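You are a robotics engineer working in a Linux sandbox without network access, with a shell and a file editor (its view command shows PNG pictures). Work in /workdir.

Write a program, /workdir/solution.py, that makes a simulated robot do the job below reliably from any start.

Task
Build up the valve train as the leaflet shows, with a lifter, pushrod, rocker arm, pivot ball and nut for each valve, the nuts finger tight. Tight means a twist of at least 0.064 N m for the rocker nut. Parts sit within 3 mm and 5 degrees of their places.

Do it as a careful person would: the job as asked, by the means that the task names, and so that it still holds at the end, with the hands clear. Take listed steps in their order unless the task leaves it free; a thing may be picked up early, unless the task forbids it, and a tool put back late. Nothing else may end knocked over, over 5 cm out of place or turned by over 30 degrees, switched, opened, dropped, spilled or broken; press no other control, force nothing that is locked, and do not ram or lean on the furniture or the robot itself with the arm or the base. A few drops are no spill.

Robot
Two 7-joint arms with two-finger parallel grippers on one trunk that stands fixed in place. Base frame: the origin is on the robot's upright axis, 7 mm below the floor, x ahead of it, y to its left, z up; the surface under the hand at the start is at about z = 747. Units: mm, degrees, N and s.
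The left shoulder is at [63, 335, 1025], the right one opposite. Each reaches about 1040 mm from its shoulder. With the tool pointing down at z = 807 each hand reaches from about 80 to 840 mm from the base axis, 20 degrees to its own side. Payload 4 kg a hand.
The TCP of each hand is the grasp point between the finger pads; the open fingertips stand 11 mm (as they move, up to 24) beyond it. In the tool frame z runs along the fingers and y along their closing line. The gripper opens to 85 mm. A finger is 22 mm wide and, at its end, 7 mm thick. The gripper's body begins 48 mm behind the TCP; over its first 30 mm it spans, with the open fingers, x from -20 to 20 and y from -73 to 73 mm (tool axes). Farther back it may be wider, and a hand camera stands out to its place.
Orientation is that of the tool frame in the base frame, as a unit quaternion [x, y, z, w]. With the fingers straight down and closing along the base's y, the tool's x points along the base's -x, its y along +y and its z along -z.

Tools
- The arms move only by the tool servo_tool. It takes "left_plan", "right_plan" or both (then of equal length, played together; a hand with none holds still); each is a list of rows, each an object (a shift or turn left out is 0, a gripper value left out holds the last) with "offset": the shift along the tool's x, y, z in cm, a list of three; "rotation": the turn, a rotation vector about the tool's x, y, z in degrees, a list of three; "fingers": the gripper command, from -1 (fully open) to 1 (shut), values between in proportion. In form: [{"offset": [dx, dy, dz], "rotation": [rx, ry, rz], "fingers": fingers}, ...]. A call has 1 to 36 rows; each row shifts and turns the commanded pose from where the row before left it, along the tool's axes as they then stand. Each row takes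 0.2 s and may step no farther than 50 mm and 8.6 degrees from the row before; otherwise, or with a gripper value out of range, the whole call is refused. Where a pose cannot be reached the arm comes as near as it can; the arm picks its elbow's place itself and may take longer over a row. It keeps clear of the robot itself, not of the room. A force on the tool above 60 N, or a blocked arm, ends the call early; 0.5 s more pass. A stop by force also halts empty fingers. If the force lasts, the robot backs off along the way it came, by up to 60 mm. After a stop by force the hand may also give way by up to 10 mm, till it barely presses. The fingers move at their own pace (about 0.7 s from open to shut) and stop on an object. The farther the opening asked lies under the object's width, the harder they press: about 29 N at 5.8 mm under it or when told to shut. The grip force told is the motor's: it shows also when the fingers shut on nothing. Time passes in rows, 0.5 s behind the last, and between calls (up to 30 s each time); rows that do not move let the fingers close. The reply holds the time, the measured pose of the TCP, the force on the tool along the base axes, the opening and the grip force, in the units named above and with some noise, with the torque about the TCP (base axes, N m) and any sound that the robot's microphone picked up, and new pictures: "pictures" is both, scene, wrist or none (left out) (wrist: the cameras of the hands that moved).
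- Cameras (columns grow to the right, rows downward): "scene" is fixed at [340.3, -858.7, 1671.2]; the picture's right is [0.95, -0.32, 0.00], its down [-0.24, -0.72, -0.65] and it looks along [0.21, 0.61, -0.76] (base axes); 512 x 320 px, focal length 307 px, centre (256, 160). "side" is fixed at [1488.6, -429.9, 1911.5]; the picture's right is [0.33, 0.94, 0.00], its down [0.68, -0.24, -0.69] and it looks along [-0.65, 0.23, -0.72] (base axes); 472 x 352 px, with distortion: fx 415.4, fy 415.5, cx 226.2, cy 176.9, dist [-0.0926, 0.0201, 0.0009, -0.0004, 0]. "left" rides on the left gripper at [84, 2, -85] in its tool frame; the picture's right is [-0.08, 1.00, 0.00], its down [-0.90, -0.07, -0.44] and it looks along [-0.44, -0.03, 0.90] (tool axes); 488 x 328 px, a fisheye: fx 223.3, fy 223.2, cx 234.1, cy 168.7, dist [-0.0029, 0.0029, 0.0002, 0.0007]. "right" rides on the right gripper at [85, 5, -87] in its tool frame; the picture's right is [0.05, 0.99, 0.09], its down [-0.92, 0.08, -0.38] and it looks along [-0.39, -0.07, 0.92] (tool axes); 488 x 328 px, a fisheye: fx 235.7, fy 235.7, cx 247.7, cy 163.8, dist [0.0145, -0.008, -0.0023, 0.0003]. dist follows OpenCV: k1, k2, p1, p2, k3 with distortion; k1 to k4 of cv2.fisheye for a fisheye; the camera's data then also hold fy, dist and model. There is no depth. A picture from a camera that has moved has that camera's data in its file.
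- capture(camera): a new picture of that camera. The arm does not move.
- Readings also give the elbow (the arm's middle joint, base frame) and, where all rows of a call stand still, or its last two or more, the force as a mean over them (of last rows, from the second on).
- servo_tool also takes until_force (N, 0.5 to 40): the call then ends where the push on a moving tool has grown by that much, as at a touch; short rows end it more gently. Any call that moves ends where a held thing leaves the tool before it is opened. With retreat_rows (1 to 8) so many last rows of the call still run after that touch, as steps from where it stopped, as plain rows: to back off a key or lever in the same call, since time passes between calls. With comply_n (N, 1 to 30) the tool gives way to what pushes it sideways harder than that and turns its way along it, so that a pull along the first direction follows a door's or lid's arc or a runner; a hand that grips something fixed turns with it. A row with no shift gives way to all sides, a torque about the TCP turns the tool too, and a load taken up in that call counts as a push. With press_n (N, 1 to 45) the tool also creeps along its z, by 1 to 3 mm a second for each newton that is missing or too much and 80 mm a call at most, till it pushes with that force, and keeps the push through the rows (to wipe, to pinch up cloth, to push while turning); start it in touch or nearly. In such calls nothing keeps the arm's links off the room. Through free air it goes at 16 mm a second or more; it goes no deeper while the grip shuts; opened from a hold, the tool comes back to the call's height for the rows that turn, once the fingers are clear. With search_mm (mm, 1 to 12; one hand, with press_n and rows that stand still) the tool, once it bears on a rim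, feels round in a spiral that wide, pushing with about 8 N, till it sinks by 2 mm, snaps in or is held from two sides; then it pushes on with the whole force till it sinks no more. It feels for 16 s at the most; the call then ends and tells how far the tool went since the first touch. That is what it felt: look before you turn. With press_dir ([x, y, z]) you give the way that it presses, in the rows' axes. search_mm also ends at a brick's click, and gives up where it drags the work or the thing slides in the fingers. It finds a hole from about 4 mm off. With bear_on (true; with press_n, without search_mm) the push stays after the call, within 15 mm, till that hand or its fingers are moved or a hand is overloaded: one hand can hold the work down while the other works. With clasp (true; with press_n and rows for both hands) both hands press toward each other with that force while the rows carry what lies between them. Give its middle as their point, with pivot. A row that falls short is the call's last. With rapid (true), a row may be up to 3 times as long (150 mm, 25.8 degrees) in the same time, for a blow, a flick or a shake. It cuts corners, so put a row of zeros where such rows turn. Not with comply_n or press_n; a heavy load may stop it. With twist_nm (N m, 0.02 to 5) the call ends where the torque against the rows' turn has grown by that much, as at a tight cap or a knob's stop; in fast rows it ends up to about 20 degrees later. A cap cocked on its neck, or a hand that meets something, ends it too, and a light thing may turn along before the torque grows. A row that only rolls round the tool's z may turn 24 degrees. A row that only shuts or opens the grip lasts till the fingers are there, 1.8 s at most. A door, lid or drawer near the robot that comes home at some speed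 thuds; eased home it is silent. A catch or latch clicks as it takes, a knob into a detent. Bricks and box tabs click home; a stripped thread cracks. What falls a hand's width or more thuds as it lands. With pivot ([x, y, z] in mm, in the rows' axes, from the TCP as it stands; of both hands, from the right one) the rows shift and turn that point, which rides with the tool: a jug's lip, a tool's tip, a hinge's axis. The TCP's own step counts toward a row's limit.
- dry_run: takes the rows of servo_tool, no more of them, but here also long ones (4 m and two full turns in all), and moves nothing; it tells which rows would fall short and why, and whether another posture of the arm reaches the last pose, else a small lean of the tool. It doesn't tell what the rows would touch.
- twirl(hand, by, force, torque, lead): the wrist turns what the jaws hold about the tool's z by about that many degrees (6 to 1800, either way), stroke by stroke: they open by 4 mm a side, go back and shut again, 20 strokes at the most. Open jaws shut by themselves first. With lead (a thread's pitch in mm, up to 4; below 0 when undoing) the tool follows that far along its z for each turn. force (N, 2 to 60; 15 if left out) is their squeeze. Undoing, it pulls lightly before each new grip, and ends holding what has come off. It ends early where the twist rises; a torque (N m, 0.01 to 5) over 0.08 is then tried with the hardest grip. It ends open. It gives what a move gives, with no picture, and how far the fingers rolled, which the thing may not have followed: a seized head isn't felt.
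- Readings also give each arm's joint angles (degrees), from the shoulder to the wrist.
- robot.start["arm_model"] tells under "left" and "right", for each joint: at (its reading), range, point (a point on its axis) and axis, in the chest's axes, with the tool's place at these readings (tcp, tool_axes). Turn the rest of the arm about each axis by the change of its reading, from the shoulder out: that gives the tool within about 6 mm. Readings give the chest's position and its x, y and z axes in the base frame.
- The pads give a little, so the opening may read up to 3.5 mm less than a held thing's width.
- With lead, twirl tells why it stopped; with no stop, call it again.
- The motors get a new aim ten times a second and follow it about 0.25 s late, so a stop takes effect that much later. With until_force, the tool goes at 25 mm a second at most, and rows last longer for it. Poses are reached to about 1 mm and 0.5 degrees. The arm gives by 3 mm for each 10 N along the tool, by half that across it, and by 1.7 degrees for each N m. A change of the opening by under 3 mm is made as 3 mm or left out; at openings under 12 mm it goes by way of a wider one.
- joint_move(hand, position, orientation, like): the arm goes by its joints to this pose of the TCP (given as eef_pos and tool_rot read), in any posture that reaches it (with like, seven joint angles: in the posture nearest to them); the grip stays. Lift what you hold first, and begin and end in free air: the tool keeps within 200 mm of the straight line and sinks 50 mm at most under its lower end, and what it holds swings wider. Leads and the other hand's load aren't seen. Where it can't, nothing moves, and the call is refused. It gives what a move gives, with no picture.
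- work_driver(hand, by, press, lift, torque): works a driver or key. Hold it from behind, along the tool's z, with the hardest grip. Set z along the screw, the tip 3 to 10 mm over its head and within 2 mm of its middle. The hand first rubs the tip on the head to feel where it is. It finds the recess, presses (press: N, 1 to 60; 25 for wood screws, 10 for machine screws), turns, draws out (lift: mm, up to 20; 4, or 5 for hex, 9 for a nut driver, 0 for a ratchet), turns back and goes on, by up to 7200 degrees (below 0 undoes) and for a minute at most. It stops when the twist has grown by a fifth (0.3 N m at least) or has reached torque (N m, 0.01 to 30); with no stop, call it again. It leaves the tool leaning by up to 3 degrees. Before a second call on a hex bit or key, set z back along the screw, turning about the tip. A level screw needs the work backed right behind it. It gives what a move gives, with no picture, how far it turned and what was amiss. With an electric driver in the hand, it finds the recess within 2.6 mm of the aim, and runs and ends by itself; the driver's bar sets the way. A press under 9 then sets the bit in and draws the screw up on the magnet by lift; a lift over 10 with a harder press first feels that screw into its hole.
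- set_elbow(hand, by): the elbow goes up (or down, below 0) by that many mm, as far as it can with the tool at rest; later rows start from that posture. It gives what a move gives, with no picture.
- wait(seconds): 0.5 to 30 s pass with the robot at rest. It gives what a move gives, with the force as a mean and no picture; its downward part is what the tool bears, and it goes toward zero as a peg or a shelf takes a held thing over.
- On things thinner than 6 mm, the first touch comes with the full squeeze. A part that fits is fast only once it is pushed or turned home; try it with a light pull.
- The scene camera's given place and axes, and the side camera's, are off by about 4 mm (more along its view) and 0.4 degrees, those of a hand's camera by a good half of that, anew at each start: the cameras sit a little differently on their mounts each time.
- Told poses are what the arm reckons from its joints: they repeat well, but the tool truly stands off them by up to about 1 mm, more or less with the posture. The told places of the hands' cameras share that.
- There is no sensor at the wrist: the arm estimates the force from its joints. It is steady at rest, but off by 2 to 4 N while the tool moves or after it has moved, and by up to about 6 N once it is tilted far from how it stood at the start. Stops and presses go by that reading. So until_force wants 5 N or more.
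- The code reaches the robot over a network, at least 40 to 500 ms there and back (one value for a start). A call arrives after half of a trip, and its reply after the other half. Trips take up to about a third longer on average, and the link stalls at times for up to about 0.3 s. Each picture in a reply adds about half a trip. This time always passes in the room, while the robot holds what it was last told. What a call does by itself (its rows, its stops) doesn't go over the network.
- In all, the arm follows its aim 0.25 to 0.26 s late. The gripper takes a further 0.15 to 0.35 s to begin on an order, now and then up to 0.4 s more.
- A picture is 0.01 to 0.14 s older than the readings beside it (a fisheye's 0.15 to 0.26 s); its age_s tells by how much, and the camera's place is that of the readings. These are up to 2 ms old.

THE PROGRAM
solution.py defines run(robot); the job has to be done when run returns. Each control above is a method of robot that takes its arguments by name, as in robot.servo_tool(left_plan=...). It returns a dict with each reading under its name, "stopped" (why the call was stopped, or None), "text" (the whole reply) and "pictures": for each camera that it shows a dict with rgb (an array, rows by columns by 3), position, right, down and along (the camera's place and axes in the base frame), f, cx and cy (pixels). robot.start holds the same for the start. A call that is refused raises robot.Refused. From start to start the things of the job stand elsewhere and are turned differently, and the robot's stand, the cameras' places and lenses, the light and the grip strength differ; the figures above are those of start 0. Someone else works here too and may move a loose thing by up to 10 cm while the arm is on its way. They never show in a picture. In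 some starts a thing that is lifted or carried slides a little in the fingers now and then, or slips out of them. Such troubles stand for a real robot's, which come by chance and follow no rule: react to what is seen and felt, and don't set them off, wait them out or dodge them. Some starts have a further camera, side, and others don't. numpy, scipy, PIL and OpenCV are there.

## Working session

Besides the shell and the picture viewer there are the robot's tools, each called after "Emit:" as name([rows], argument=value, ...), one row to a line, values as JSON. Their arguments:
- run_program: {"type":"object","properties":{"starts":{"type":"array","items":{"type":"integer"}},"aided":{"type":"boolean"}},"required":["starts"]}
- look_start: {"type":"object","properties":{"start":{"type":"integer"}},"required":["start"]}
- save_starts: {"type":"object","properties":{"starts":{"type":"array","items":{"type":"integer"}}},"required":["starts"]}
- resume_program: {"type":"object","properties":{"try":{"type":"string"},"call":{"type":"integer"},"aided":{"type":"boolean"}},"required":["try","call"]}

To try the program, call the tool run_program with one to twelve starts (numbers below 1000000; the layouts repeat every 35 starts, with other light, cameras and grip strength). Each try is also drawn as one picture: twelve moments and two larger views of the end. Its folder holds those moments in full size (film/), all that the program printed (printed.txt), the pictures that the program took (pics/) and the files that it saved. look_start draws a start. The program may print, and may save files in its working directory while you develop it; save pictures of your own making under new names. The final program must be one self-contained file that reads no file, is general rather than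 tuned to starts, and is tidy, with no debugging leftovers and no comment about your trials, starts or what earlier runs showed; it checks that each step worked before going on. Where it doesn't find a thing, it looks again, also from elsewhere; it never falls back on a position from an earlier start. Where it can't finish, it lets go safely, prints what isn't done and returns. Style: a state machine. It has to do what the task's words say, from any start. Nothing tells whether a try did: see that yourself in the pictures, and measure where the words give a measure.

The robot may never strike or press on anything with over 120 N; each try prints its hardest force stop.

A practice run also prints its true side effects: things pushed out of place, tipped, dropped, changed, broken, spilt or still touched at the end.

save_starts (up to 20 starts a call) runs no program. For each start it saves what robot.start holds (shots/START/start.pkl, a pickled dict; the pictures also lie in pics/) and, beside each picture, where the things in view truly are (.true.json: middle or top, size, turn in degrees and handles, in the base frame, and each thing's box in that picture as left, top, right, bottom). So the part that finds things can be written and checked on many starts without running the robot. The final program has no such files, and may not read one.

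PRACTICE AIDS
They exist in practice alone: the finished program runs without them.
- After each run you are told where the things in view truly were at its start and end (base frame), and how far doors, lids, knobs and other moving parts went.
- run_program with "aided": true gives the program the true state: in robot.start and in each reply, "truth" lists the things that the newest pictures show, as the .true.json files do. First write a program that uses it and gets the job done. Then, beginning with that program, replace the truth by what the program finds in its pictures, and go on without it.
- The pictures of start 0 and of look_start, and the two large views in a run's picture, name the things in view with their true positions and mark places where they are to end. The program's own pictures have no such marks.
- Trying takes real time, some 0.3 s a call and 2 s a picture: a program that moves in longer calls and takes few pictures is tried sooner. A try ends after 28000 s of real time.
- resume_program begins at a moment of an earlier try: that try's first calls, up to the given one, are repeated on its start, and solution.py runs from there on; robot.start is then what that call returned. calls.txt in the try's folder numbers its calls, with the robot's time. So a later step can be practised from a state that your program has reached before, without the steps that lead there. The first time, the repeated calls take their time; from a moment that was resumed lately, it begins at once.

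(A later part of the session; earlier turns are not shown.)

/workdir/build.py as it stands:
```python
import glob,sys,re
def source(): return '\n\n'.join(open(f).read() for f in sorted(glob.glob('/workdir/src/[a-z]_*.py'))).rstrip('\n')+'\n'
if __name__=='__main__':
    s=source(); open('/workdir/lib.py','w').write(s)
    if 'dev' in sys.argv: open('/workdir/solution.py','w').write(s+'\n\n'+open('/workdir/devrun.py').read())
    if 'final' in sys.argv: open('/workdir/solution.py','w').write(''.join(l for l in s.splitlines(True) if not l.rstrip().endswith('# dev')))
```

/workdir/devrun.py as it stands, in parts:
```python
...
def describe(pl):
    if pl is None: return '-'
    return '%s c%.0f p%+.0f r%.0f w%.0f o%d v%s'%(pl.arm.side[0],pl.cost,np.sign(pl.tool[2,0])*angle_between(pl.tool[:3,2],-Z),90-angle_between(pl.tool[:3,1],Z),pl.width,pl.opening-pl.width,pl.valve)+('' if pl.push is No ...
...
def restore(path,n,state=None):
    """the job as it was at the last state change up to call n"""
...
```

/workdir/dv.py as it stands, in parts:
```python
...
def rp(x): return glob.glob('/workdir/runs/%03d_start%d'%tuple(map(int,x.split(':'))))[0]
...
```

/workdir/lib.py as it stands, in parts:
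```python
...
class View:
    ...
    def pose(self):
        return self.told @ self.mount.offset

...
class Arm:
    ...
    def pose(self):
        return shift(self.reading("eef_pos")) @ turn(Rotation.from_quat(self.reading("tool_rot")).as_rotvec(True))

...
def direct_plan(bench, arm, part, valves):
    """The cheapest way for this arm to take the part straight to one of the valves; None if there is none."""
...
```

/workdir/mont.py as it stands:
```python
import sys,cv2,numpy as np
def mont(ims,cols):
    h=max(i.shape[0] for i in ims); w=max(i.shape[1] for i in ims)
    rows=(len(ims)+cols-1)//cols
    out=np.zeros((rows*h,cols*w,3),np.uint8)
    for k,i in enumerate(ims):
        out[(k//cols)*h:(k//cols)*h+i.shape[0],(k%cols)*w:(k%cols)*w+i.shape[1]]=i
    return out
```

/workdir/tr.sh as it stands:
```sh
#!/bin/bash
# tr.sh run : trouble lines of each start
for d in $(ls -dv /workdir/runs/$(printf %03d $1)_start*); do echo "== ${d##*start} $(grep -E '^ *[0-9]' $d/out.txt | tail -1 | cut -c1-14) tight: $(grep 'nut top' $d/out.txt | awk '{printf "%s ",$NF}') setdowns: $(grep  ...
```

```bash
cd /workdir && python ok.py 26 2>&1 | cut -c1-200 | head -60; ./tr.sh 26 150 | head -70; tail -5 runs/026_start32/printed.txt; tail -4 runs/026_start32/calls.txt; tail -25 runs/026_start32/out.txt | cut -c1-200
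```

```text
27 worst 2.0 OK slips
28 worst 1.1 OK slips 262:[  4 282 241]
29 worst 2.0 OK slips 162:[-61  79 126] 474:[  62 -374   86]
31 worst 1.3 OK slips 223:[-53 341 230]
32 worst 1.4 ['pushrod3 unseen', 'rocker arm0 unseen', 'rocker arm1 unseen', 'rocker arm2 unseen', 'rocker arm3 unseen', 'pivot ball0 unseen', 'pivot ball1 unseen', 'pivot ball2 unseen', 'pivot ball3 
33 worst 1.6 OK slips 72:[-76 330 106] 438:[ 108 -105  207]
35 worst 1.1 OK slips 255:[ 23 270 193] 628:[-154 -419   66] 964:[-190   11   87]
37 worst 1.1 OK slips 289:[-58 202 183] 447:[  59 -335  165] 570:[135 -31 132]
38 worst 1.7 OK slips
40 worst 1.2 OK slips 134:[-141  190  149]
44 worst 1.6 OK slips 80:[ 83 208 317] 780:[  43 -371  100] 973:[-162 -310  126]
45 worst 1.4 OK slips 536:[-108 -219   67]
== 27  773 2345 124  tight: -0.8 -0.3 0.3 -0.1  setdowns: 0
   398 PICK: the rocker arm is no longer where it was
== 28  885 2757 147  tight: -0.3 -0.4 -0.1 -0.5  setdowns: 1
   261 FIT: the left hand fell short: stopped in row 2 (left hand): the held thing left the tool; the commanded pose is now the measured one
== 29 1004 3052 185  tight: -0.7 -0.6 -1.0 -0.9  setdowns: 1
   159 FIT: the left hand fell short: stopped in row 6 (left hand): the held thing left the tool; the commanded pose is now the measured one
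   473 FIT: the right hand fell short: stopped in row 2 (right hand): the held thing left the tool; the commanded pose is now the measured one
== 31 1055 2992 206  tight: -0.6 -0.5 -0.4 -0.5  setdowns: 1
   222 FIT: the left hand fell short: stopped in row 2 (left hand): the held thing left the tool; the commanded pose is now the measured one
   320 PICK: the fingers stand 16 mm apart on a part 8 mm wide
   403 PICK: the fingers stand 0 mm apart on a part 8 mm wide
   420 PICK: the pushrod is no longer where it was
   430 PICK: the pushrod is no longer where it was
   441 PICK: the pushrod is no longer where it was
   531 PICK: the fingers stand 0 mm apart on a part 8 mm wide
   704 PICK: the pivot ball is no longer where it was
== 32  788 1848 339  tight:  setdowns: 0
   71 FIT: the left hand fell short: stopped in row 6 (left hand): the held thing left the tool; the commanded pose is now the measured one
   322 FIT: the left hand fell short: stopped (left hand): the held thing left the tool; the commanded pose is now the measured one
   523 PICK: the pushrod is no longer where it was
   548 PICK: the pushrod is no longer where it was
   647 PICK: the pushrod is no longer where it was
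   702 PICK: the left hand fell short: stopped in row 3 (left hand): the held thing left the tool; the commanded pose is now the measured one
== 33 1024 2997 238  tight: -0.8 -0.7 -0.6 -0.6  setdowns: 2
   71 FIT: the left hand fell short: stopped in row 2 (left hand): the held thing left the tool; the commanded pose is now the measured one
   436 FIT: the right hand fell short: stopped (right hand): the held thing left the tool; the commanded pose is now the measured one
== 35 1091 2926 205  tight: -1.0 -0.8 -1.2 -1.0  setdowns: 2
   254 PICK: the left hand fell short: stopped in row 5 (left hand): the held thing left the tool; the commanded pose is now the measured one
   433 PICK: the rocker arm is no longer where it was
   627 FIT: the right hand fell short: stopped in row 2 (right hand): the held thing left the tool; the commanded pose is now the measured one
   963 FIT: the left hand fell short: stopped in row 3 (left hand): the held thing left the tool; the commanded pose is now the measured one
== 37 1146 3635 216  tight: -0.0 -0.1 0.1 0.1  setdowns: 2
   288 PICK: the left hand fell short: stopped in row 4 (left hand): the held thing left the tool; the commanded pose is now the measured one
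   446 FIT: the right hand fell short: stopped in row 5 (right hand): the held thing left the tool; the commanded pose is now the measured one
   569 FIT: the right hand fell short: stopped in row 6 (right hand): the held thing left the tool; the commanded pose is now the measured one
   913 FIT: the pivot ball does not go down
   924 FIT: the pivot ball does not go down
== 38  745 2299 126  tight: -0.6 -0.6 -0.6 -0.7  setdowns: 0
   330 PICK: the rocker arm is no longer where it was
== 40  982 2714 174  tight: -1.3 -1.3 -1.0 -1.4  setdowns: 2
   133 FIT: the left hand fell short: stopped in row 4 (left hand): the held thing left the tool; the commanded pose is now the measured one
   264 VERIFY: the lifter does not show in its place
   272 FIT: no free way for the right hand
   274 FIT: no free way for the right hand
   276 FIT: no free way for the right hand
== 44 1143 3283 244  tight: -0.9 -0.9 -1.0 -1.0  setdowns: 0
   77 FIT: the left hand fell short: stopped (left hand): the held thing left the tool; the commanded pose is now the measured one
   779 FIT: the right hand fell short: stopped in row 3 (right hand): the held thing left the tool; the commanded pose is now the measured one
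   972 FIT: the left hand fell short: stopped in row 4 (left hand): the held thing left the tool; the commanded pose is now the measured one
== 45  902 2538 133  tight: -0.6 -0.4 -0.5 -0.6  setdowns: 0
   446 PICK: the pivot ball is no longer where it was
   533 FIT: the right hand fell short: stopped (right hand): the held thing left the tool; the commanded pose is now the measured one
785 1843.3 s servo_tool
786 1844.3 s servo_tool
787 1846.9 s servo_tool
788 1847.9 s servo_tool
 673 1567 279  CHOOSE
 673 1567 279  INSPECT
 684 1605 283      inspect pushrod [464.4 225.6 761.9] 0.50 [(array([-30.9, -53.4,  -0.2]), 0.55), (array([-19. , -74.5,  34.6]), 0.45)]
 684 1605 290      wide [(array([433.5, 172.2, 761.7]), 0.55), (array([542.1, 201. , 815.7]), 0.54), (array([445.6, 152.7, 796.7]), 0.5), (array([556.3, 248.5, 828.3]), 0.45), (array([495.6, 194.3, 82
 684 1605 290  CHOOSE
 684 1605 290  INSPECT
 690 1625 296      inspect pushrod [438.5 182.  761.9] 0.50 [(array([ -5. , -10.1,  -0.1]), 0.74), (array([  2.6, -33.3,  94.1]), 0.36)]
 690 1625 297      plan l c105 p-25 r15 w8 o16 v3
 690 1625 297  PICK
 694 1641 297      hover [-0.4  0.7  0. ] 0.53
 699 1648 297      touch -1.3 0.2 False
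 702 1652 297      gap 7.2 of 7.9 [2.  3.8 2.4]
PICK: the left hand fell short: stopped in row 3 (left hand): the held thing left the tool; the commanded pose is now the measured one
 703 1653 297  RECOVER
 706 1656 297  SURVEY
 777 1803 338      blot 25 [ 468.6 -179.5  748. ]
 777 1803 338      found [('piv', 0.66), ('pus', 0.64), ('pus', 0.52), ('pus', 0.51), ('pus', 0.5), ('piv', 0.5), ('pus', 0.46), ('pus', 0.46), ('roc', 0.43), ('pus', 0.42), ('pus', 0.4), ('piv', 0.4)
 777 1803 338  RECOUNT
 780 1837 338      seated 0.71 [ 0.2 -0.3 -0.2] [-0.3 -0.2  0.4]
 782 1840 338      seated 0.70 [ 0.2 -0.5 -0.1] [-0.1 -0.   0.1]
 784 1842 338      seated 0.60 [ 0.  -0.3 -0.2] [-0.2 -0.2  0.2]
 786 1844 338      seated -0.13 [-0.1 -0.2 -0.2] [-0.1 -0.1  0.1]
 788 1848 339      seated -0.06 [-0.3  0.  -0.2] [-0.  -0.1  0. ]
 788 1848 339  CHOOSE
 788 1848 339  INSPECT
```

```bash
cd /workdir && ls -la --time-style=full-iso runs/026_start32/ | head; ls -la --time-style=full-iso runs/026_start3[157]/out.txt; free -g | head -2; nproc; cat > t59.py <<'E'
from dv import *
import resource,faulthandler; faulthandler.dump_traceback_later(200,exit=True)
job,st,L=restore(rp('26:32'),788); print(st,job.target.kind.name,job.target.centre,job.target.pose[:3,2],job.target.score, L[-1][3]-L[0][3])
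for arm in job.arms:
  for name,pl in (('direct',lambda *a:direct_plan(*a,[3])),('shift',shifting_plan),('push',pushing_plan)):
    t=time.time(); p=pl(job.bench,arm,job.target); print(arm.side,name,describe(p),'%.1f s'%(time.time()-t),resource.getrusage(0).ru_maxrss//1000,'MB',flush=True)
E
python t59.py
```

```text
total 107748
drwxr-xr-x   4 agent agent     4096 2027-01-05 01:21:47.405873795 +0000 .
drwxr-xr-x 105 agent agent     4096 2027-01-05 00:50:47.637805822 +0000 ..
-rw-r--r--   1 agent agent    18315 1970-01-01 00:00:00.000000000 +0000 calls.txt
drwxr-xr-x   2 agent agent     4096 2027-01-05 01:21:47.317873792 +0000 film
-rw-r--r--   1 agent agent  1610206 1970-01-01 00:00:00.000000000 +0000 film.png
-rw-r--r--   1 agent agent 52720932 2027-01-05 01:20:35.129871154 +0000 log.pkl
-rw-r--r--   1 agent agent    14095 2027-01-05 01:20:35.161871155 +0000 out.txt
drwxr-xr-x   2 agent agent    20480 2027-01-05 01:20:35.114539015 +0000 pics
-rw-r--r--   1 agent agent        0 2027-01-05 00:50:04.704984856 +0000 printed.txt
-rw-r--r-- 1 agent agent 21139 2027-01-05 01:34:09.281900910 +0000 runs/026_start31/out.txt
-rw-r--r-- 1 agent agent 20222 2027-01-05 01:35:03.253902883 +0000 runs/026_start35/out.txt
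-rw-r--r-- 1 agent agent 21286 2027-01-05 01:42:44.941919757 +0000 runs/026_start37/out.txt
               total        used        free      shared  buff/cache   available
Mem:               3           0           2           0           1           3
2
State.INSPECT pushrod [431.86 171.31 760.96] [0.49 0.87 0.01] 0.6361118990576553 1829.4363114833832
right direct - 0.2 s 226 MB
right shift - 0.7 s 226 MB
right push r c17 p-7 r-1 w0 o0 vNone push [22. 27.  0.] 103.9 s 724 MB
left direct - 0.3 s 724 MB
left shift - 1.3 s 724 MBTimeout (0:03:20)!
Thread 0x00007f72a4afc780 (most recent call first):
  File "/workdir/lib.py", line 161 in _heights
  File "/workdir/lib.py", line 165 in distance
  File "/workdir/lib.py", line 195 in distance_from
  File "/workdir/lib.py", line 1450 in room
  File "/workdir/lib.py", line 1460 in clearance
  File "/workdir/lib.py", line 1472 in leaves
  File "/workdir/lib.py", line 1809 in pushing_plan
  File "/workdir/t59.py", line 6 in <module>
```

```bash
cd /workdir && wc -l src/* && cat src/i_planning.py
```

```text
   195 src/a_geometry.py
   110 src/b_shapes.py
   267 src/c_vision.py
   223 src/d_arm.py
   148 src/e_ground.py
   137 src/f_parts.py
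   314 src/g_finding.py
   177 src/h_bench.py
   230 src/i_planning.py
   416 src/j_steps.py
   286 src/k_job.py
  2503 total
# ---------------------------------------------------------------------------- planning

PAD_HALF_WIDTH, TIP_CLEARANCE, HOVER, PUSH_RISE, STEEPEST = 11.0, 1.5, 45.0, 16.0, 60


@dataclass
class Fitting:
    """How a kind of part is held and where it goes; poses are those for a valve at y = 0."""
    pinches: list
    symmetries: np.ndarray
    seat: np.ndarray
    stations: list


def pinches(points, directions, width, cost=0.0):
    """Ways to pinch a part, as (point between the pads, closing line, width, cost)."""
    return [(point, direction, width, cost) for point in points for direction in directions]


def fitting(ways, symmetries, seat, hover, release):
    return Fitting(ways, symmetries, seat, [shift(hover * Z) @ seat, shift(release * Z) @ seat])


def pushrod_at(lean, lift=0.0):
    return shift(BORE_X, 0, 76.3 + lift) @ turn(lean * Y) @ shift(0, 0, 66.4)


def fittings():
    around, either_end = polygon(0, 0, 0, 1, 24), np.concatenate([spins(24), spins(24) @ turn(180 * Y)])
    return {
        LIFTER: fitting(pinches([17 * Z], around, 21.5) + pinches([-17 * Z], around[::2], 21.5, 30),
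                        spins(24), shift(BORE_X, 0, 54.2), 42, 7),
        PUSHROD: Fitting(pinches([60 * Z, -60 * Z], around, 7.9), either_end, pushrod_at(16),
                         [pushrod_at(4, 20), pushrod_at(4), pushrod_at(14, 1)]),
        ROCKER: fitting(pinches([Z - 4 * X], (Y, -Y), 26.3) + pinches([Z - 16 * X, Z + 10 * X], (Y, -Y), 26.3, 8)
                        + pinches([2 * Z - 29 * X, 2 * Z + 27 * X], (Y, -Y), 26.3, 20)
                        + pinches([7 * Z - 4 * X], (Y, -Y), 26.3, 5) + pinches([-5 * X], (Z, -Z), 18.2)
                        + pinches(box((-5.5,), (-12, 12), (6,)), (Y, -Y), 2.3, 25),
                        spins(1), shift(5.6, 0, 209), 41, 0),
        BALL: fitting(pinches([3.5 * Z], around, 19.5), spins(24), shift(0, 0, 208), 38, 19),
        NUT: fitting(pinches([3 * Z, -3 * Z], around[::4], 16.2) + pinches([3 * Z, -3 * Z], around[2::4], 18.7, 4)
                     + pinches([0 * Z], (Z, -Z), 24.4, 10), either_end, shift(0, 0, 227), 28, 10),
    }


FITTINGS = fittings()


@dataclass
class Plan:
    """Which hand takes a part, how, and to which valve; with no valve it is only set down or pushed aside."""
    cost: float
    arm: Arm
    part: Part
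    tool: np.ndarray
    width: float
    opening: int
    valve: int = None
    push: np.ndarray = None

    @property
    def held(self):
        return Part(self.part.kind, inverse(self.tool) @ self.part.pose)

    def over(self, share=1.0):
        return hover_over(self.tool, share) if self.push is None else hover_over(self.tool, share, PUSH_RISE)


def hover_over(tool, share=1.0, rise=4.0):
    """The tool's pose so far along the way back from a part, which begins with a rise."""
    return shift(min(7.5 * share, 1) * rise * Z) @ tool @ shift(0, 0, -HOVER * share)


def on_valve(engine, valve, pose):
    return engine @ shift(0, VALVE_YS[valve], 0) @ pose


def grasps(part, rolls):
    """Tool poses that pinch the part above the ground it lies on, with their widths and costs."""
    pitch, aside, short = box(range(-STEEPEST, STEEPEST + 1, 5), (-6, -3, 0, 3, 6, 8), (-3, 0, 3)).T
    pitches = np.array([turn(angle * Y) for angle in pitch])
    sine, cosine = np.abs(pitches[:, 0, 2]), pitches[:, 2, 2]
    tools, widths, costs = [np.zeros((0, 4, 4))], [[]], [[]]
    for (point, direction, width, cost), roll in itertools.product(FITTINGS[part.kind].pinches, rolls):
        point, across = apply(part.pose, point), unit(part.pose[:3, :3] @ direction)
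        upright = frame(point, across, across[2] * across - Z) @ turn(roll * X)
        width = width * scale_of(part.pose) + 0.15 * abs(roll)
        if abs(across[2]) < 0.55 and width < OPEN - 5 and point[2] > part.centre[2] - 12:
            height = point[2] - part.bottom - TIP_CLEARANCE - abs(upright[2, 1]) * (width / 2 + 10)
            depth = (height - (PAD_HALF_WIDTH - aside) * sine) / cosine
            depth = np.where(short < 0, depth, np.minimum(depth, 9)) - short
            inset = np.minimum(depth, PAD_HALF_WIDTH - np.abs(aside))
            poses = upright @ pitches
            poses[:, :3, 3] += ((np.where(pitch < 0, -1, 1) * aside)[:, None] * poses[:, :3, 0]
                                + (depth - tip_reach(width))[:, None] * poses[:, :3, 2])
            cost += lean_cost(poses) + 0.8 * (9 - inset) ** 2 + 0.3 * np.abs(aside) + 60 * abs(upright[2, 1])
            usable = (inset > 1.5) & (depth <= 9)
            tools.append(poses[usable])
            costs.append(cost[usable])
            widths.append(np.full(usable.sum(), width))
    return map(np.concatenate, (tools, widths, costs))


def fingertips(tools, gaps):
    """For each tool pose and opening, the middles of both fingertips."""
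    middles = tools[..., :3, 3] + tip_reach(gaps)[..., None] * tools[..., :3, 2]
    return np.array([middles + side * gaps[..., None] * tools[..., :3, 1] for side in (-0.5, 0.5)])


def lean_cost(tools):
    return 0.004 * np.degrees(np.arccos(np.clip(-tools[:, 2, 2], -1, 1))) ** 2


def seatings(bench, arm, held, width, valves, margin=3.0):
    """The ways in which a held part can go to a seat, as (cost, valve, the part's turn), best first."""
    ways = FITTINGS[held.kind]
    choices = list(itertools.product(valves, ways.symmetries))
    tools = np.array([on_valve(bench.engine, valve, ways.stations) @ spin for valve, spin in choices])
    tools = tools @ inverse(held.pose)
    strain = arm.strain(tools).reshape(len(tools), -1).max(1)
    askew = 1 - np.abs(tools[:, 0, :3, 1] @ unit(bench.engine[:3, 1]))
    costs = 12 * strain + lean_cost(tools[:, 0]) + (60 if held.kind is PUSHROD else 8) * askew
    costs += 15 * (held.kind is PUSHROD) * (tools[:, 0, :3, 0] @ bench.engine[:3, 0] > 0)
    possible = (strain < 1.1 - 0.05 * margin) & (tools[:, 0, 2, 2] < -0.2)
    order = np.argsort(costs)
    for batch in np.split(order[possible[order]], [2, 40])[:2]:
        for station in range(len(ways.stations)):
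            batch = batch[bench.leaves(margin, arm, tools[batch, station], hand_balls(round(width + 10)))]
        yield from ((costs[i], *choices[i]) for i in batch if arm.can_glide(tools[i]))


def resting_turn(held):
    """The tool's turn for setting a held part down, and the tilt that the part is then left with."""
    axis = unit(held.pose[:3, 2])
    up = unit(axis[2] * axis - Z + 1e-3 * X) if held.kind in (PUSHROD, NUT) else axis
    lean = angle_between(up, -Z)
    hinge = unit(np.cross(up, -Z) + 1e-6 * Y)
    return turn(180 * Y) @ turn(min(lean, STEEPEST) * hinge), max(lean - STEEPEST, 0)


def free_grasps(bench, arm, part, rolls):
    """Plans for the grasps that the arm can reach and has room for, cheapest first."""
    tools, widths, costs = grasps(part, rolls)
    strain = np.maximum(arm.strain(tools), arm.strain(hover_over(tools)))

    def with_slack(slack, margin, extra):
        openings = np.minimum(np.round(widths + slack), OPEN)
        tips = fingertips(tools, openings)
        repeats = sum(np.exp(-((tips - spot) ** 2).sum(-1) / 15).sum(0) for spot in bench.fingerprints)
        totals = costs + extra + 12 * strain + 25 * repeats
        order = np.argsort(totals)
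        trials = [(shift((margin + 1) * way), 0, 0.3) for way in polygon(0, 0, 0, 1, 5)]
        trials += [(np.eye(4), share, margin) for share in (1, 0.15, 0.4, 0.7)]
        for batch in np.split(order[strain[order] < 0.95], 8 * 2 ** np.arange(13)):
            free = np.ones(len(batch), bool)
            for opening, (error, share, room) in itertools.product(set(openings[batch]), trials):
                tried = free & (openings[batch] == opening)
                free[tried] = bench.leaves(room, arm, error @ hover_over(tools[batch[tried]], share), hand_balls(opening))
            yield from (Plan(totals[i], arm, part, tools[i], widths[i], openings[i]) for i in batch[free])

    return heapq.merge(with_slack(16, 4, 0), with_slack(8, 3, 12), with_slack(7, 0.5, 35), key=lambda plan: plan.cost)


def direct_plan(bench, arm, part, valves):
    """The cheapest way for this arm to take the part straight to one of the valves; None if there is none."""
    best, tried = None, set()
    for plan in free_grasps(bench, arm, part, (0,)):
        if best and plan.cost > best.cost - 3:
            break
        alike = *(8 * plan.held.pose[:3, 2]).round(), part.kind is ROCKER and plan.held.pose[1, 1].round()
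        if alike not in tried and plan.width > 5:
            tried.add(alike)
            for extra, valve, _ in itertools.islice(seatings(bench, arm, plan.held, plan.width, valves), 1):
                if best is None or plan.cost + extra < best.cost:
                    best = replace(plan, cost=plan.cost + extra, valve=valve)
    return best


def shifting_plan(bench, arm, part):
    """The cheapest way for this arm to take the part and set it down the right way up; None if there is none."""
    best = None
    for plan in itertools.islice(free_grasps(bench, arm, part, (0, -12, 12, -24, 24)), 3000):
        if best and plan.cost >= best.cost:
            break
        plan.cost += 2 * resting_turn(plan.held)[1]
        if best is None or plan.cost < best.cost:
            best = plan
    return best


def pushes(part, way):
    """Tool poses in which the shut fingers stand just behind a part, with their costs."""
    leans = np.vstack([0 * Z, *(polygon(0, 0, 0, 7 * step, 8 * step) for step in range(1, 8))])
    tools = np.concatenate([turn(lean) @ frame(0 * Z, way, -Z) @ spins(24) for lean in leans])
    axes = frame(0 * Z, way, Z)[:3, :3]
    tips = box((-11, 0, 11), (-6.5, 6.5), tip_reach(0) - np.arange(0, 16, 5)) @ tools[:, :3, :3].swapaxes(1, 2) @ axes
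    corners = apply(part.pose, part.kind.shape.corners) @ axes
    lowest = tips[..., 2].min(1)
    ahead = np.where(tips[..., 2] < lowest[:, None] + np.ptp(corners[:, 2]) - 2, tips[..., 1], -np.inf)
    face = np.where(ahead > ahead.max(1, keepdims=True) - 2, tips[..., 0], np.nan)
    left, right = np.nanmin(face, 1), np.nanmax(face, 1)
    behind = corners[:, 0].mean(), corners[:, 1].min() - 5, part.bottom + TIP_CLEARANCE
    tools[:, :3, 3] = (behind - np.column_stack([(left + right) / 2, ahead.max(1), lowest])) @ axes.T
    costs = lean_cost(tools) + 22 - right + left
    asides = np.array([0, -4, 4, -8, 8])
    return (np.concatenate([shift(aside * axes[:, 0]) @ tools for aside in asides]),
            (costs + 8 * np.maximum(np.abs(asides[:, None]) + 6 - (right - left) / 2, 0)).ravel())


def pushing_plan(bench, arm, part):
    """The cheapest push with this arm's shut fingers to where the part can be taken; None if there is none."""
    without, hand = copy.copy(bench), hand_balls(0)
    without.loose = [other for other in bench.loose if other is not part]
    ways, plans = polygon(0, 0, 0, 1, 8) @ rigid(bench.engine)[:3, :3].T, []
    for length, way in itertools.product((35, 70, 120), ways):
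        track = np.concatenate([part.core + along * way + 2 * Z for along in range(0, length + 1, 5)])
        if without.room(track, np.zeros(len(track))).min() < 1 or distance_from(*bench.table.top, track).max() > -20:
            continue
        tools, costs = pushes(part, way)
        free = np.maximum(arm.strain(hover_over(tools, 1, PUSH_RISE)), arm.strain(shift(length * way) @ tools)) < 0.95
        for along in np.linspace(0, length, 8):
            free[free] = without.leaves(1.5, arm, shift(along * way + Z) @ tools[free], hand)
        for share in 1, 0.5, 0.15, 0.05:
            free[free] = bench.leaves(1.5, arm, hover_over(tools[free], share, PUSH_RISE), hand)
        moved = Part(part.kind, shift(length * way) @ part.pose)
        moved.pose = shift(sunk(bench.table, moved) * Z) @ moved.pose
        if free.any() and next(free_grasps(without, arm, moved, (0,)), None):
            best = np.where(free, costs, np.inf).argmin()
            plans.append(Plan(costs[best] + length / 2, arm, part, tools[best], 0, 0, push=length * way))
    return min(plans, key=lambda plan: plan.cost, default=None)
```

```bash
cd /workdir && cat src/h_bench.py && cat t59.py
```

```text
# ---------------------------------------------------------------------------- free room

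TRAVEL_MARGIN = 16.0
UNSURVEYED = Shape([box((-2000, 2000), (-2000, 2000), (0, 260))])
TRUNK = Shape([box((-50, 170), (-460, 460), (650, 760)), post(0, 0, 45, (760, 2000)),
               post(60, 330, 60, (760, 1090)), post(60, -330, 60, (760, 1090))])


class Bench:
    """What is known of the work and of the things about it."""

    def __init__(self, engine):
        self.engine = engine
        self.table = None
        self.loose, self.hunches, self.fitted = [], [], {}
        self.fingerprints = []
        self.cramped = False

    @property
    def table_z(self):
        return self.engine[2, 3]

    @property
    def berth(self):
        """The room that a swing of the arm has to leave."""
        return TRAVEL_MARGIN - (7 if self.cramped else 3)

    def solids(self):
        fixtures = self.table.screens if self.table else [(UNSURVEYED, self.engine)]
        parts = [*self.loose, *self.fitted.values()]
        return fixtures + [(part.kind.shape, part.pose) for part in parts]

    def room(self, centres, radii):
        """The free room about each ball, exact up to the travel margin; when cramped, with less berth for clutter."""
        room, reach = centres[:, 2] - self.table_z, radii + TRAVEL_MARGIN
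        low, high = centres.min(0) - reach.max(), centres.max(0) + reach.max()
        for shape, pose in [(TRUNK, np.eye(4)), *self.solids()] + ([self.table.clutter] if self.table else []):
            corners = apply(pose, box(*zip(shape.low, shape.high)))
            if (corners.min(0) < high).all() and (corners.max(0) > low).all():
                near = np.maximum(corners.min(0) - centres, centres - corners.max(0)).max(1) < reach
                spare = 8 * (self.cramped and isinstance(shape, Relief))
                room[near] = np.minimum(room[near], distance_from(shape, pose, centres[near], reach[near]) + spare)
        return np.minimum(room - radii, TRAVEL_MARGIN)

    def clearance(self, arm, poses, hand):
        """For each tool pose, the least room left about the hand's balls and the forearm."""
        poses = np.reshape(poses, (-1, 4, 4))
        elbow, wrist, _ = arm.postures(poses)
        forearm = wrist[:, None] + np.linspace(0.15, 1, 6)[:, None] * (elbow - wrist)[:, None]
        centres = np.concatenate([hand[:, :3] @ poses[:, :3, :3].swapaxes(1, 2) + poses[:, None, :3, 3], forearm], 1)
        radii = np.tile(np.concatenate([hand[:, 3], np.full(6, 55.0)]), len(poses))
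        return self.room(centres.reshape(-1, 3), radii).reshape(len(poses), -1).min(1)

    def drop(self, tool, gap):
        """How far the fingertips stand above the ground."""
        tips = apply(tool, box((-11, 0, 11), (-gap / 2 - 6.5, -gap / 2, gap / 2, gap / 2 + 6.5), (tip_reach(gap),)))
        return (tips - self.table.ground(tips))[:, 2].min()

    def leaves(self, margin, arm, poses, hand, all_or_none=False):
        """Whether each tool pose leaves this margin; the bulky end of the hand is tried first."""
        free = np.ones(len(poses), bool)
        for piece in np.array_split(hand[::-1], min(1 + len(poses) // 12, 6)):
            if free.any() and (free.all() or not all_or_none):
                free[free] = self.clearance(arm, poses[free], piece) > margin
        return free

    def can_glide(self, arm, start, goal, hand, margin):
        poses = glide(start, goal, 10, 4)
        return arm.can_glide(poses) and self.clearance(arm, poses, hand).min() >= margin

    def climb(self, arm, pose, level, hand):
        """The corners of a free way from a tool pose to open air at a level; None if there is none."""
        outward = unit(self.engine[:3, 0]) * np.sign(apply(inverse(self.engine), pose[:3, 3])[0])
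        for porch in pose, pose @ shift(-40 * Z), pose @ shift(-90 * Z), shift(60 * outward) @ pose:
            top = arm.drawn_in(shift(0, 0, level - porch[2, 3]) @ porch) if level > porch[2, 3] else porch
            at_pose, at_porch, at_top = self.clearance(arm, [pose, porch, top], hand) - 1
            if (at_top > self.berth and self.can_glide(arm, pose, porch, hand, min(at_pose, 4))
                    and self.can_glide(arm, porch, top, hand, min(at_porch, 8))):
                return [pose, porch, top]
        return None

    def can_swing(self, arm, joints, hand, margin):
        return all(self.leaves(margin, arm, arm.sweep(a, b), hand, all_or_none=True).all()
                   for a, b in zip(joints, joints[1:]))

    def keeps_over_table(self, arm, joints):
        """Whether a swing carries the held part hardly nearer to the table's edge than it is at either end."""
        poses = np.concatenate([arm.sweep(a, b) for a, b in zip(joints, joints[1:])]) @ arm.held.pose
        beyond = distance_from(*self.table.top, poses[:, :3, 3] * (1, 1, 0) + self.table_z * Z)
        return beyond.max() < max(beyond[0], beyond[-1], -170) + 25

    def route(self, arm, goal, winding=False):
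        """A low free way to a tool pose, as the poses on its way up, across and down; None if there is none."""
        start, hand = arm.pose, arm.hand
        margin = min(*self.clearance(arm, [start, goal], hand) - 1, 8)
        if arm.miss(goal) < 60 and self.can_glide(arm, start, goal, hand, margin):
            return [goal], [], []
        ends = [(None, None)]
        for level in np.arange(min(start[2, 3], goal[2, 3]), self.table_z + 600, 30):
            ends.append([self.climb(arm, pose, level, hand) or lower for pose, lower in zip((start, goal), ends[-1])])
            ways = [(up, down, []) for up, down in ends[-1:] if up and down]
            if level > max(start[2, 3], goal[2, 3]) + 30:
                ways += [(up, down, vias) for up, down in ends[-3:-2] if up and down
                         for vias in arm.detours(up[-1], down[-1])]
            for up, down, vias in ways:
                joints = arm.postures([up[-1], *vias, down[-1]])[2]
                fitting_way = winding or not arm.held or self.keeps_over_table(arm, joints)
                if fitting_way and self.can_swing(arm, joints, hand, self.berth):
                    return up[1:], [*vias, down[-1]], down[-2::-1]
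        up, down = (way or [pose] for way, pose in zip(ends[-1], (start, goal)))
        across = winding and self.wander(arm, up[-1], down[-1], hand)
        return (up[1:], across, down[-2::-1]) if across else None

    def wander(self, arm, start, goal, hand):
        """The poses of a winding way by the joints, grown at random from both its ends; None if none is found."""
        def free(*stretch):
            room = self.clearance(arm, arm.tool_poses(np.array(stretch)), hand).min()
            return room > 3 and self.can_swing(arm, stretch, hand, min(room - 1, self.berth))

        random, trees = np.random.default_rng(0), [[[joints]] for joints in arm.postures([start, goal])[2]]
        for tree in trees * 150:
            spread = random.uniform(0.2, 1.2) * np.array([12, 12, 0, 18, 18, 18, 35])
            pose = arm.tool_poses(random.normal(tree[random.integers(len(tree))][-1:], spread))
            if arm.strain(pose)[0] > 0.95 or self.clearance(arm, pose, hand)[0] < self.berth:
                continue
            joints, ways = arm.postures(pose)[2][0], []
            for branches in trees:
                nearest = min(branches, key=lambda branch: np.linalg.norm(branch[-1] - joints))
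                if free(nearest[-1], joints):
                    ways.append([*nearest, joints])
                    branches.append(ways[-1])
            if len(ways) == 2:
                return list(arm.tool_poses(np.array(ways[0][1:] + ways[1][-2::-1])))
        return None

    def travel(self, arm, goals):
        """Takes the tool to the first of these poses that a free way leads to, and gives that pose."""
        rounds = enumerate(itertools.tee(itertools.islice(goals, 5)))
        for winding, goal in ((winding, goal) for winding, choices in rounds for goal in choices):
            if way := self.route(arm, goal, winding):
                up, across, down = way
                arm.move(*up)
                for pose in across:
                    plain = arm.postures([arm.pose, pose])[2]
                    if not (self.can_swing(arm, [arm.joints, plain[1]], arm.hand, 6) and arm.swing(pose)):
                        arm.move(*arm.sweep(*arm.postures([arm.pose, pose])[2])[2:-1:2], pose)
                arm.move(*down)
                return goal
        raise NoWay(f"no free way for the {arm.side} hand")

    def vantages(self, arm, target, distance, sight, facing):
        """Tool poses from which the hand camera sees the target about along the line of sight, best first."""
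        lens = inverse(arm.camera @ turn(8 * X))
        leans = [(0, 0), *itertools.product((10, 20, 30, 42), range(0, 360, 30))]
        poses, costs = [], []
        for (tilt, around), farther in itertools.product(leans, (0, 50, 110)):
            eye = frame(target, Y, sight) @ turn(tilt * bearing(around)) @ shift(0, 0, -distance - farther)
            aims = apply(inverse(self.engine), np.vstack([polygon(*target, 10, 4), eye[:3, 3]]))
            cameras = eye @ spins(18)
            poses.append(cameras @ lens)
            costs.append(tilt + 0.4 * farther + 100 * ENGINE_BULK.hides(aims[:-1], aims[-1]).mean()
                         - 18 * cameras[:, :3, 1] @ facing)
        poses, costs = np.concatenate(poses), np.concatenate(costs)
        strain = arm.strain(poses)
        costs += 8 * strain + 0.05 * np.abs(arm.postures(poses)[2][:, 6] - arm.joints[6])
        for i in np.argsort(costs):
            if strain[i] < 0.9 and self.clearance(arm, poses[i], arm.hand)[0] >= TRAVEL_MARGIN - 1:
                yield poses[i]

    def look(self, arm):
        view = arm.look()
        view.screens = self.table.screens if self.table else []
        return view

    def look_at(self, arm, target, distance, sight=-Z, facing=0 * X):
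        self.travel(arm, self.vantages(arm, target, distance, sight, facing))
        return self.look(arm)
from dv import *
import resource,faulthandler; faulthandler.dump_traceback_later(200,exit=True)
job,st,L=restore(rp('26:32'),788); print(st,job.target.kind.name,job.target.centre,job.target.pose[:3,2],job.target.score, L[-1][3]-L[0][3])
for arm in job.arms:
  for name,pl in (('direct',lambda *a:direct_plan(*a,[3])),('shift',shifting_plan),('push',pushing_plan)):
    t=time.time(); p=pl(job.bench,arm,job.target); print(arm.side,name,describe(p),'%.1f s'%(time.time()-t),resource.getrusage(0).ru_maxrss//1000,'MB',flush=True)
```

```bash
cd /workdir && cat src/k_job.py
```

```text
# ---------------------------------------------------------------------------- the job


class State(enum.Enum):
    LOCATE = enum.auto()
    SURVEY = enum.auto()
    RECOUNT = enum.auto()
    CHOOSE = enum.auto()
    INSPECT = enum.auto()
    PUSH = enum.auto()
    PICK = enum.auto()
    SET_DOWN = enum.auto()
    FIT = enum.auto()
    VERIFY = enum.auto()
    REGRIP = enum.auto()
    TIGHTEN = enum.auto()
    RECOVER = enum.auto()
    FINISH = enum.auto()
    END = enum.auto()


class Job:
    """The state machine: each state is a method that gives the next state."""

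    MOST_LAPS, MOST_FIT_TRIES, MOST_SETBACKS = 6, 4, 12

    def __init__(self, robot):
        self.link = Link(robot)
        self.arms = [Arm(self.link, side) for side in ("right", "left")]
        self.bench = self.target = self.plan = None
        self.views = [View(robot.start["pictures"]["scene"], Mount()), *(arm.first_view for arm in self.arms)]
        self.laps = self.setbacks = self.fit_tries = 0
        self.slack_nuts = set()

    def run(self, state=State.LOCATE):
        while state is not State.END:
            try:
                note(state.name, job=self)  # dev
                state = getattr(self, state.name.lower())()
            except Trouble as trouble:
                print(f"{state.name}: {trouble}")
                self.setbacks += 1
                if isinstance(trouble, NoWay):
                    self.bench.cramped = True
                state = State.RECOVER if self.setbacks <= self.MOST_SETBACKS + 3 else State.FINISH

    def open_valves(self, kind):
        return [valve for valve in range(len(VALVE_YS)) if (kind, valve) not in self.bench.fitted]

    def wanted(self):
        return {kind: len(self.open_valves(kind)) for kind in KINDS if self.open_valves(kind)}

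    def record(self, kind, valve, part):
        """Notes that this part, or none, sits in a valve's seat for its kind."""
        self.bench.fitted.pop((kind, valve), None)
        self.slack_nuts.discard(valve if kind is NUT else None)
        if part:
            self.bench.fitted[kind, valve] = part
            if kind is NUT:
                self.slack_nuts.add(valve)

    def employ(self, arm):
        """Parks the other arm, so that only one is ever over the table."""
        if arm is not self.arm:
            self.bench.travel(self.arm, [parked(self.bench, self.arm)])
            self.arm = arm
        return arm

    def plan_for(self, part):
        for planner in functools.partial(direct_plan, valves=self.open_valves(part.kind)), shifting_plan, pushing_plan:
            plans = [plan for arm in self.arms if (plan := planner(self.bench, arm, part))]
            if plans:
                return min(plans, key=lambda plan: plan.cost + 8 * (plan.arm is not self.arm))
        return None

    def locate(self):
        """Finds the engine roughly in the pictures at hand."""
        self.bench = Bench(spot_engine(self.views, TABLE_HEIGHT)[0])
        for arm in self.arms:
            arm.swing(parked(self.bench, arm))
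        return State.SURVEY

    def survey(self):
        """Looks over the whole table for the engine, the trays and the parts still wanted."""
        bench = self.bench
        views = [view for arm in self.arms for view in tour(bench, self.employ(arm), self.laps)]
        self.laps += 1
        if bench.table is None:
            self.views = self.views[:3] + views[self.laps % 3::3]
            views += [arm.first_view for arm in self.arms]
            measure_bench(bench, views)
        elif len(trays := find_trays(views, bench.engine)) >= len(bench.table.trays):
            bench.table.trays = trays
        take_stock(bench, views, self.wanted())
        return State.RECOUNT if self.setbacks and self.plan else State.CHOOSE

    def recount(self):
        """Looks at the row of seats being filled: a lost part may have dropped into one, or upset another."""
        kind = self.plan.part.kind
        for valve in self.open_valves(NUT) if kind is NUT else range(len(VALVE_YS)):
            part = seated(self.bench, kind, valve)
            arm = self.employ(min(self.arms, key=lambda arm: np.linalg.norm(arm.shoulder - self.bench.engine[:3, 3])))
            there = any(seen_in_place(view, part) for view in seat_views(self.bench, arm, part))
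            self.record(kind, valve, part if there else None)
        return State.CHOOSE

    def choose(self):
        """Picks what comes next, in the leaflet's order."""
        if self.setbacks > self.MOST_SETBACKS or not (self.wanted() or self.slack_nuts):
            return State.FINISH
        if self.slack_nuts:
            return State.TIGHTEN
        parts = of_kind(next(iter(self.wanted())), self.bench.loose + self.bench.hunches)
        if not parts:
            return State.SURVEY if self.laps < self.MOST_LAPS else State.FINISH
        self.target = max(parts, key=lambda part: (min(part.score, SURE), part is self.target, abs(part.centre[1])))
        return State.INSPECT

    def inspect(self):
        """Measures the chosen part from near by, and plans how to take it."""
        bench, guess = self.bench, self.target
        plan = self.plan_for(guess) if guess in bench.loose and guess.score > LIKELY else None
        arm = plan.arm if plan else min(self.arms, key=lambda arm: np.linalg.norm(arm.shoulder - guess.centre))
        try:
            views = close_views(bench, self.employ(arm), guess.centre)
        except NoWay:
            if guess in bench.loose:
                raise
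            return State.CHOOSE
        finally:
            (bench.loose if guess in bench.loose else bench.hunches).remove(guess)
        found = search(bench, views, guess.kind, guess.centre, 20)
        if found and np.linalg.norm(found[0].centre - guess.centre) > 8:
            found = search(bench, views, guess.kind, found[0].centre, 25)
        note("inspect", guess.kind.name, guess.centre, "%.2f" % guess.score, [(p.centre - guess.centre, round(p.score, 2)) for p in found[:2]],  # dev
             shot=(views[0], (found or [guess])[0]), shot2=(views[1], (found or [guess])[0]))  # dev
        if not found or found[0].score < min(0.6, 0.68 - 0.04 * self.laps):
            known = len(bench.loose)
            found = search(bench, views, guess.kind, guess.centre, 130, 3)
            bench.loose = sift(bench.loose + [part for part in found if part.score > SURE])
            note("wide", [(p.centre, round(p.score, 2)) for p in found])  # dev
            vanished = guess.score >= SURE and len(bench.loose) <= known
            return State.SURVEY if vanished and not self.laps else State.CHOOSE
        self.target = ends_told_apart(bench, arm, found[0], views) if guess.kind in (LIFTER, BALL) else found[0]
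        bench.loose = [part for part in bench.loose if not part.overlaps(self.target)] + [self.target]
        plan = self.plan_for(self.target)
        if plan is None:
            self.target.score = min(guess.score, SURE) - 0.1
            raise NoWay(f"no way to take the {guess.kind.name}")
        note("plan", describe(plan))  # dev
        self.plan = plan
        return State.PICK if plan.push is None else State.PUSH

    def push(self):
        """Pushes a part out of a place that leaves the fingers no room."""
        self.employ(self.plan.arm)
        push_aside(self.bench, aim(self.bench, self.plan))
        self.target.pose = shift(self.plan.push) @ self.target.pose
        self.setbacks += 1
        return State.CHOOSE

    def pick(self):
        self.employ(self.plan.arm)
        take(self.bench, aim(self.bench, self.plan))
        self.bench.loose.remove(self.target)
        self.fit_tries = 0
        lift(self.bench, self.plan)
        inject(self)  # dev
        return State.SET_DOWN if self.plan.valve is None else State.FIT

    def set_down(self):
        """Lays the held part where it can be taken afresh."""
        kind = self.arm.held.kind
        seats = [seated(self.bench, kind, valve).centre for valve in self.open_valves(kind)]
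        taker = min(self.arms, key=lambda arm: np.linalg.norm(seats - arm.shoulder, axis=1).min())
        self.target = set_down(self.bench, self.arm, taker)
        self.bench.loose.append(self.target)
        back_off(self.bench, self.arm)
        self.setbacks += 1
        return State.CHOOSE

    def fit(self):
        self.fit_tries += 1
        part = fit(self.bench, self.arm, self.plan.valve, self.plan.width, upset=self.fit_tries > 1)
        self.plan = replace(self.plan, part=part, tool=self.arm.pose, opening=round(self.arm.gap))
        self.target = seated(self.bench, part.kind, self.plan.valve)
        if part.kind is NUT:
            self.target.pose = self.target.pose @ turn(heading((inverse(self.target.pose) @ part.pose)[:3, 0]) * Z)
        self.record(part.kind, self.plan.valve, self.target)
        return State.VERIFY

    def verify(self):
        """Looks whether the part just put on sits right; a nut that stays doubtful is judged by tightening it."""
        part = self.target
        with contextlib.suppress(Trouble):
            back_off(self.bench, self.arm)
        views = []
        for view in itertools.chain([self.bench.look(self.arm)], seat_views(self.bench, self.arm, part)):
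            if seen_in_place(view, part):
                return self.progress()
            views.append(view)
        if part.kind is LIFTER and cup_shows(views, part) < 0:
            self.plan.part = self.plan.part.flipped
        print(f"VERIFY: the {part.kind.name} does not show in its place")
        self.setbacks += 1
        return State.CHOOSE if part.kind is NUT and self.fit_tries > 1 else State.REGRIP

    def regrip(self):
        """Takes a part that has not gone home again where it was let go."""
        plan, stations = self.plan, FITTINGS[self.target.kind].stations
        self.arm.open_to(plan.opening)
        try:
            self.bench.travel(self.arm, [plan.over()])
            take(self.bench, plan)
        except Trouble as trouble:
            print(f"REGRIP: {trouble}")
            return State.SURVEY
        finally:
            self.record(self.target.kind, plan.valve, None)
        self.arm.move(shift((stations[0] - stations[-1])[2, 3] * Z) @ self.arm.pose, step=4)
        return self.next_with_held()

    def tighten(self):
        """Turns a nut finger tight, and feels whether it has gone all the way down."""
        valve = min(self.slack_nuts)
        nut, seat = self.bench.fitted[NUT, valve], on_valve(self.bench.engine, valve, FITTINGS[NUT].seat)
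        grips = [(cost + 10 * (arm is not self.arm), arm, grip)
                 for arm in self.arms for cost, grip in nut_grips(arm, nut)]
        if not grips:
            raise Trouble("no hand can reach the nut from above")
        _, arm, grip = min(grips, key=lambda choice: choice[0])
        note("lean %.0f" % angle_between(grip[:3, 2], -Z), arm.side)  # dev
        tight = run_down(self.bench, self.employ(arm), grip)
        proud = feel_top(arm, seat)
        nut.pose = shift(max(proud, 0) * Z) @ seat
        if proud < -5:
            self.record(NUT, valve, None)
            raise Trouble("there is no nut on the stud")
        if proud > 3 or not tight:
            raise Trouble("the nut is not down and tight")
        self.slack_nuts.remove(valve)
        return self.progress()

    def progress(self):
        self.laps, self.setbacks, self.bench.cramped = 0, 0, False
        return State.CHOOSE

    def next_with_held(self):
        worth_trying = self.fit_tries < self.MOST_FIT_TRIES and self.setbacks <= self.MOST_SETBACKS
        return State.FIT if self.plan.valve is not None and worth_trying else State.SET_DOWN

    def recover(self):
        """Gets clear after a step went wrong; if the held part is gone, the whole table is looked over again."""
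        arm, lost = self.arm, False
        if arm.held:
            arm.open_to(0)
            if lost := not grips_width(arm, self.plan.width):
                let_go(arm, max(arm.gap, self.plan.width))
        with contextlib.suppress(Trouble):
            back_off(self.bench, arm)
        if self.bench.table is None:
            return State.LOCATE if self.laps < self.MOST_LAPS else State.FINISH
        if arm.held:
            return self.next_with_held()
        return State.SURVEY if lost or self.setbacks % 4 == 0 else State.CHOOSE

    def finish(self):
        """Lets go of what is held, clears the hands and tells what is left undone."""
        arm = self.arm
        with contextlib.suppress(Trouble):
            if arm.held:
                arm.feel(shift((self.bench.table_z - arm.pose[2, 3]) * Z) @ arm.pose, 4, 8)
                let_go(arm, arm.gap)
                back_off(self.bench, arm)
        with contextlib.suppress(Trouble):
            self.bench.travel(arm, [parked(self.bench, arm)])
        for kind, count in self.wanted().items():
            print(f"Not done: {count} x {kind.name} not put on")
        for valve in self.slack_nuts:
            print(f"Not done: the nut of valve {valve + 1} is not tight")
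        return State.END


def run(robot):
    Job(robot).run()
```

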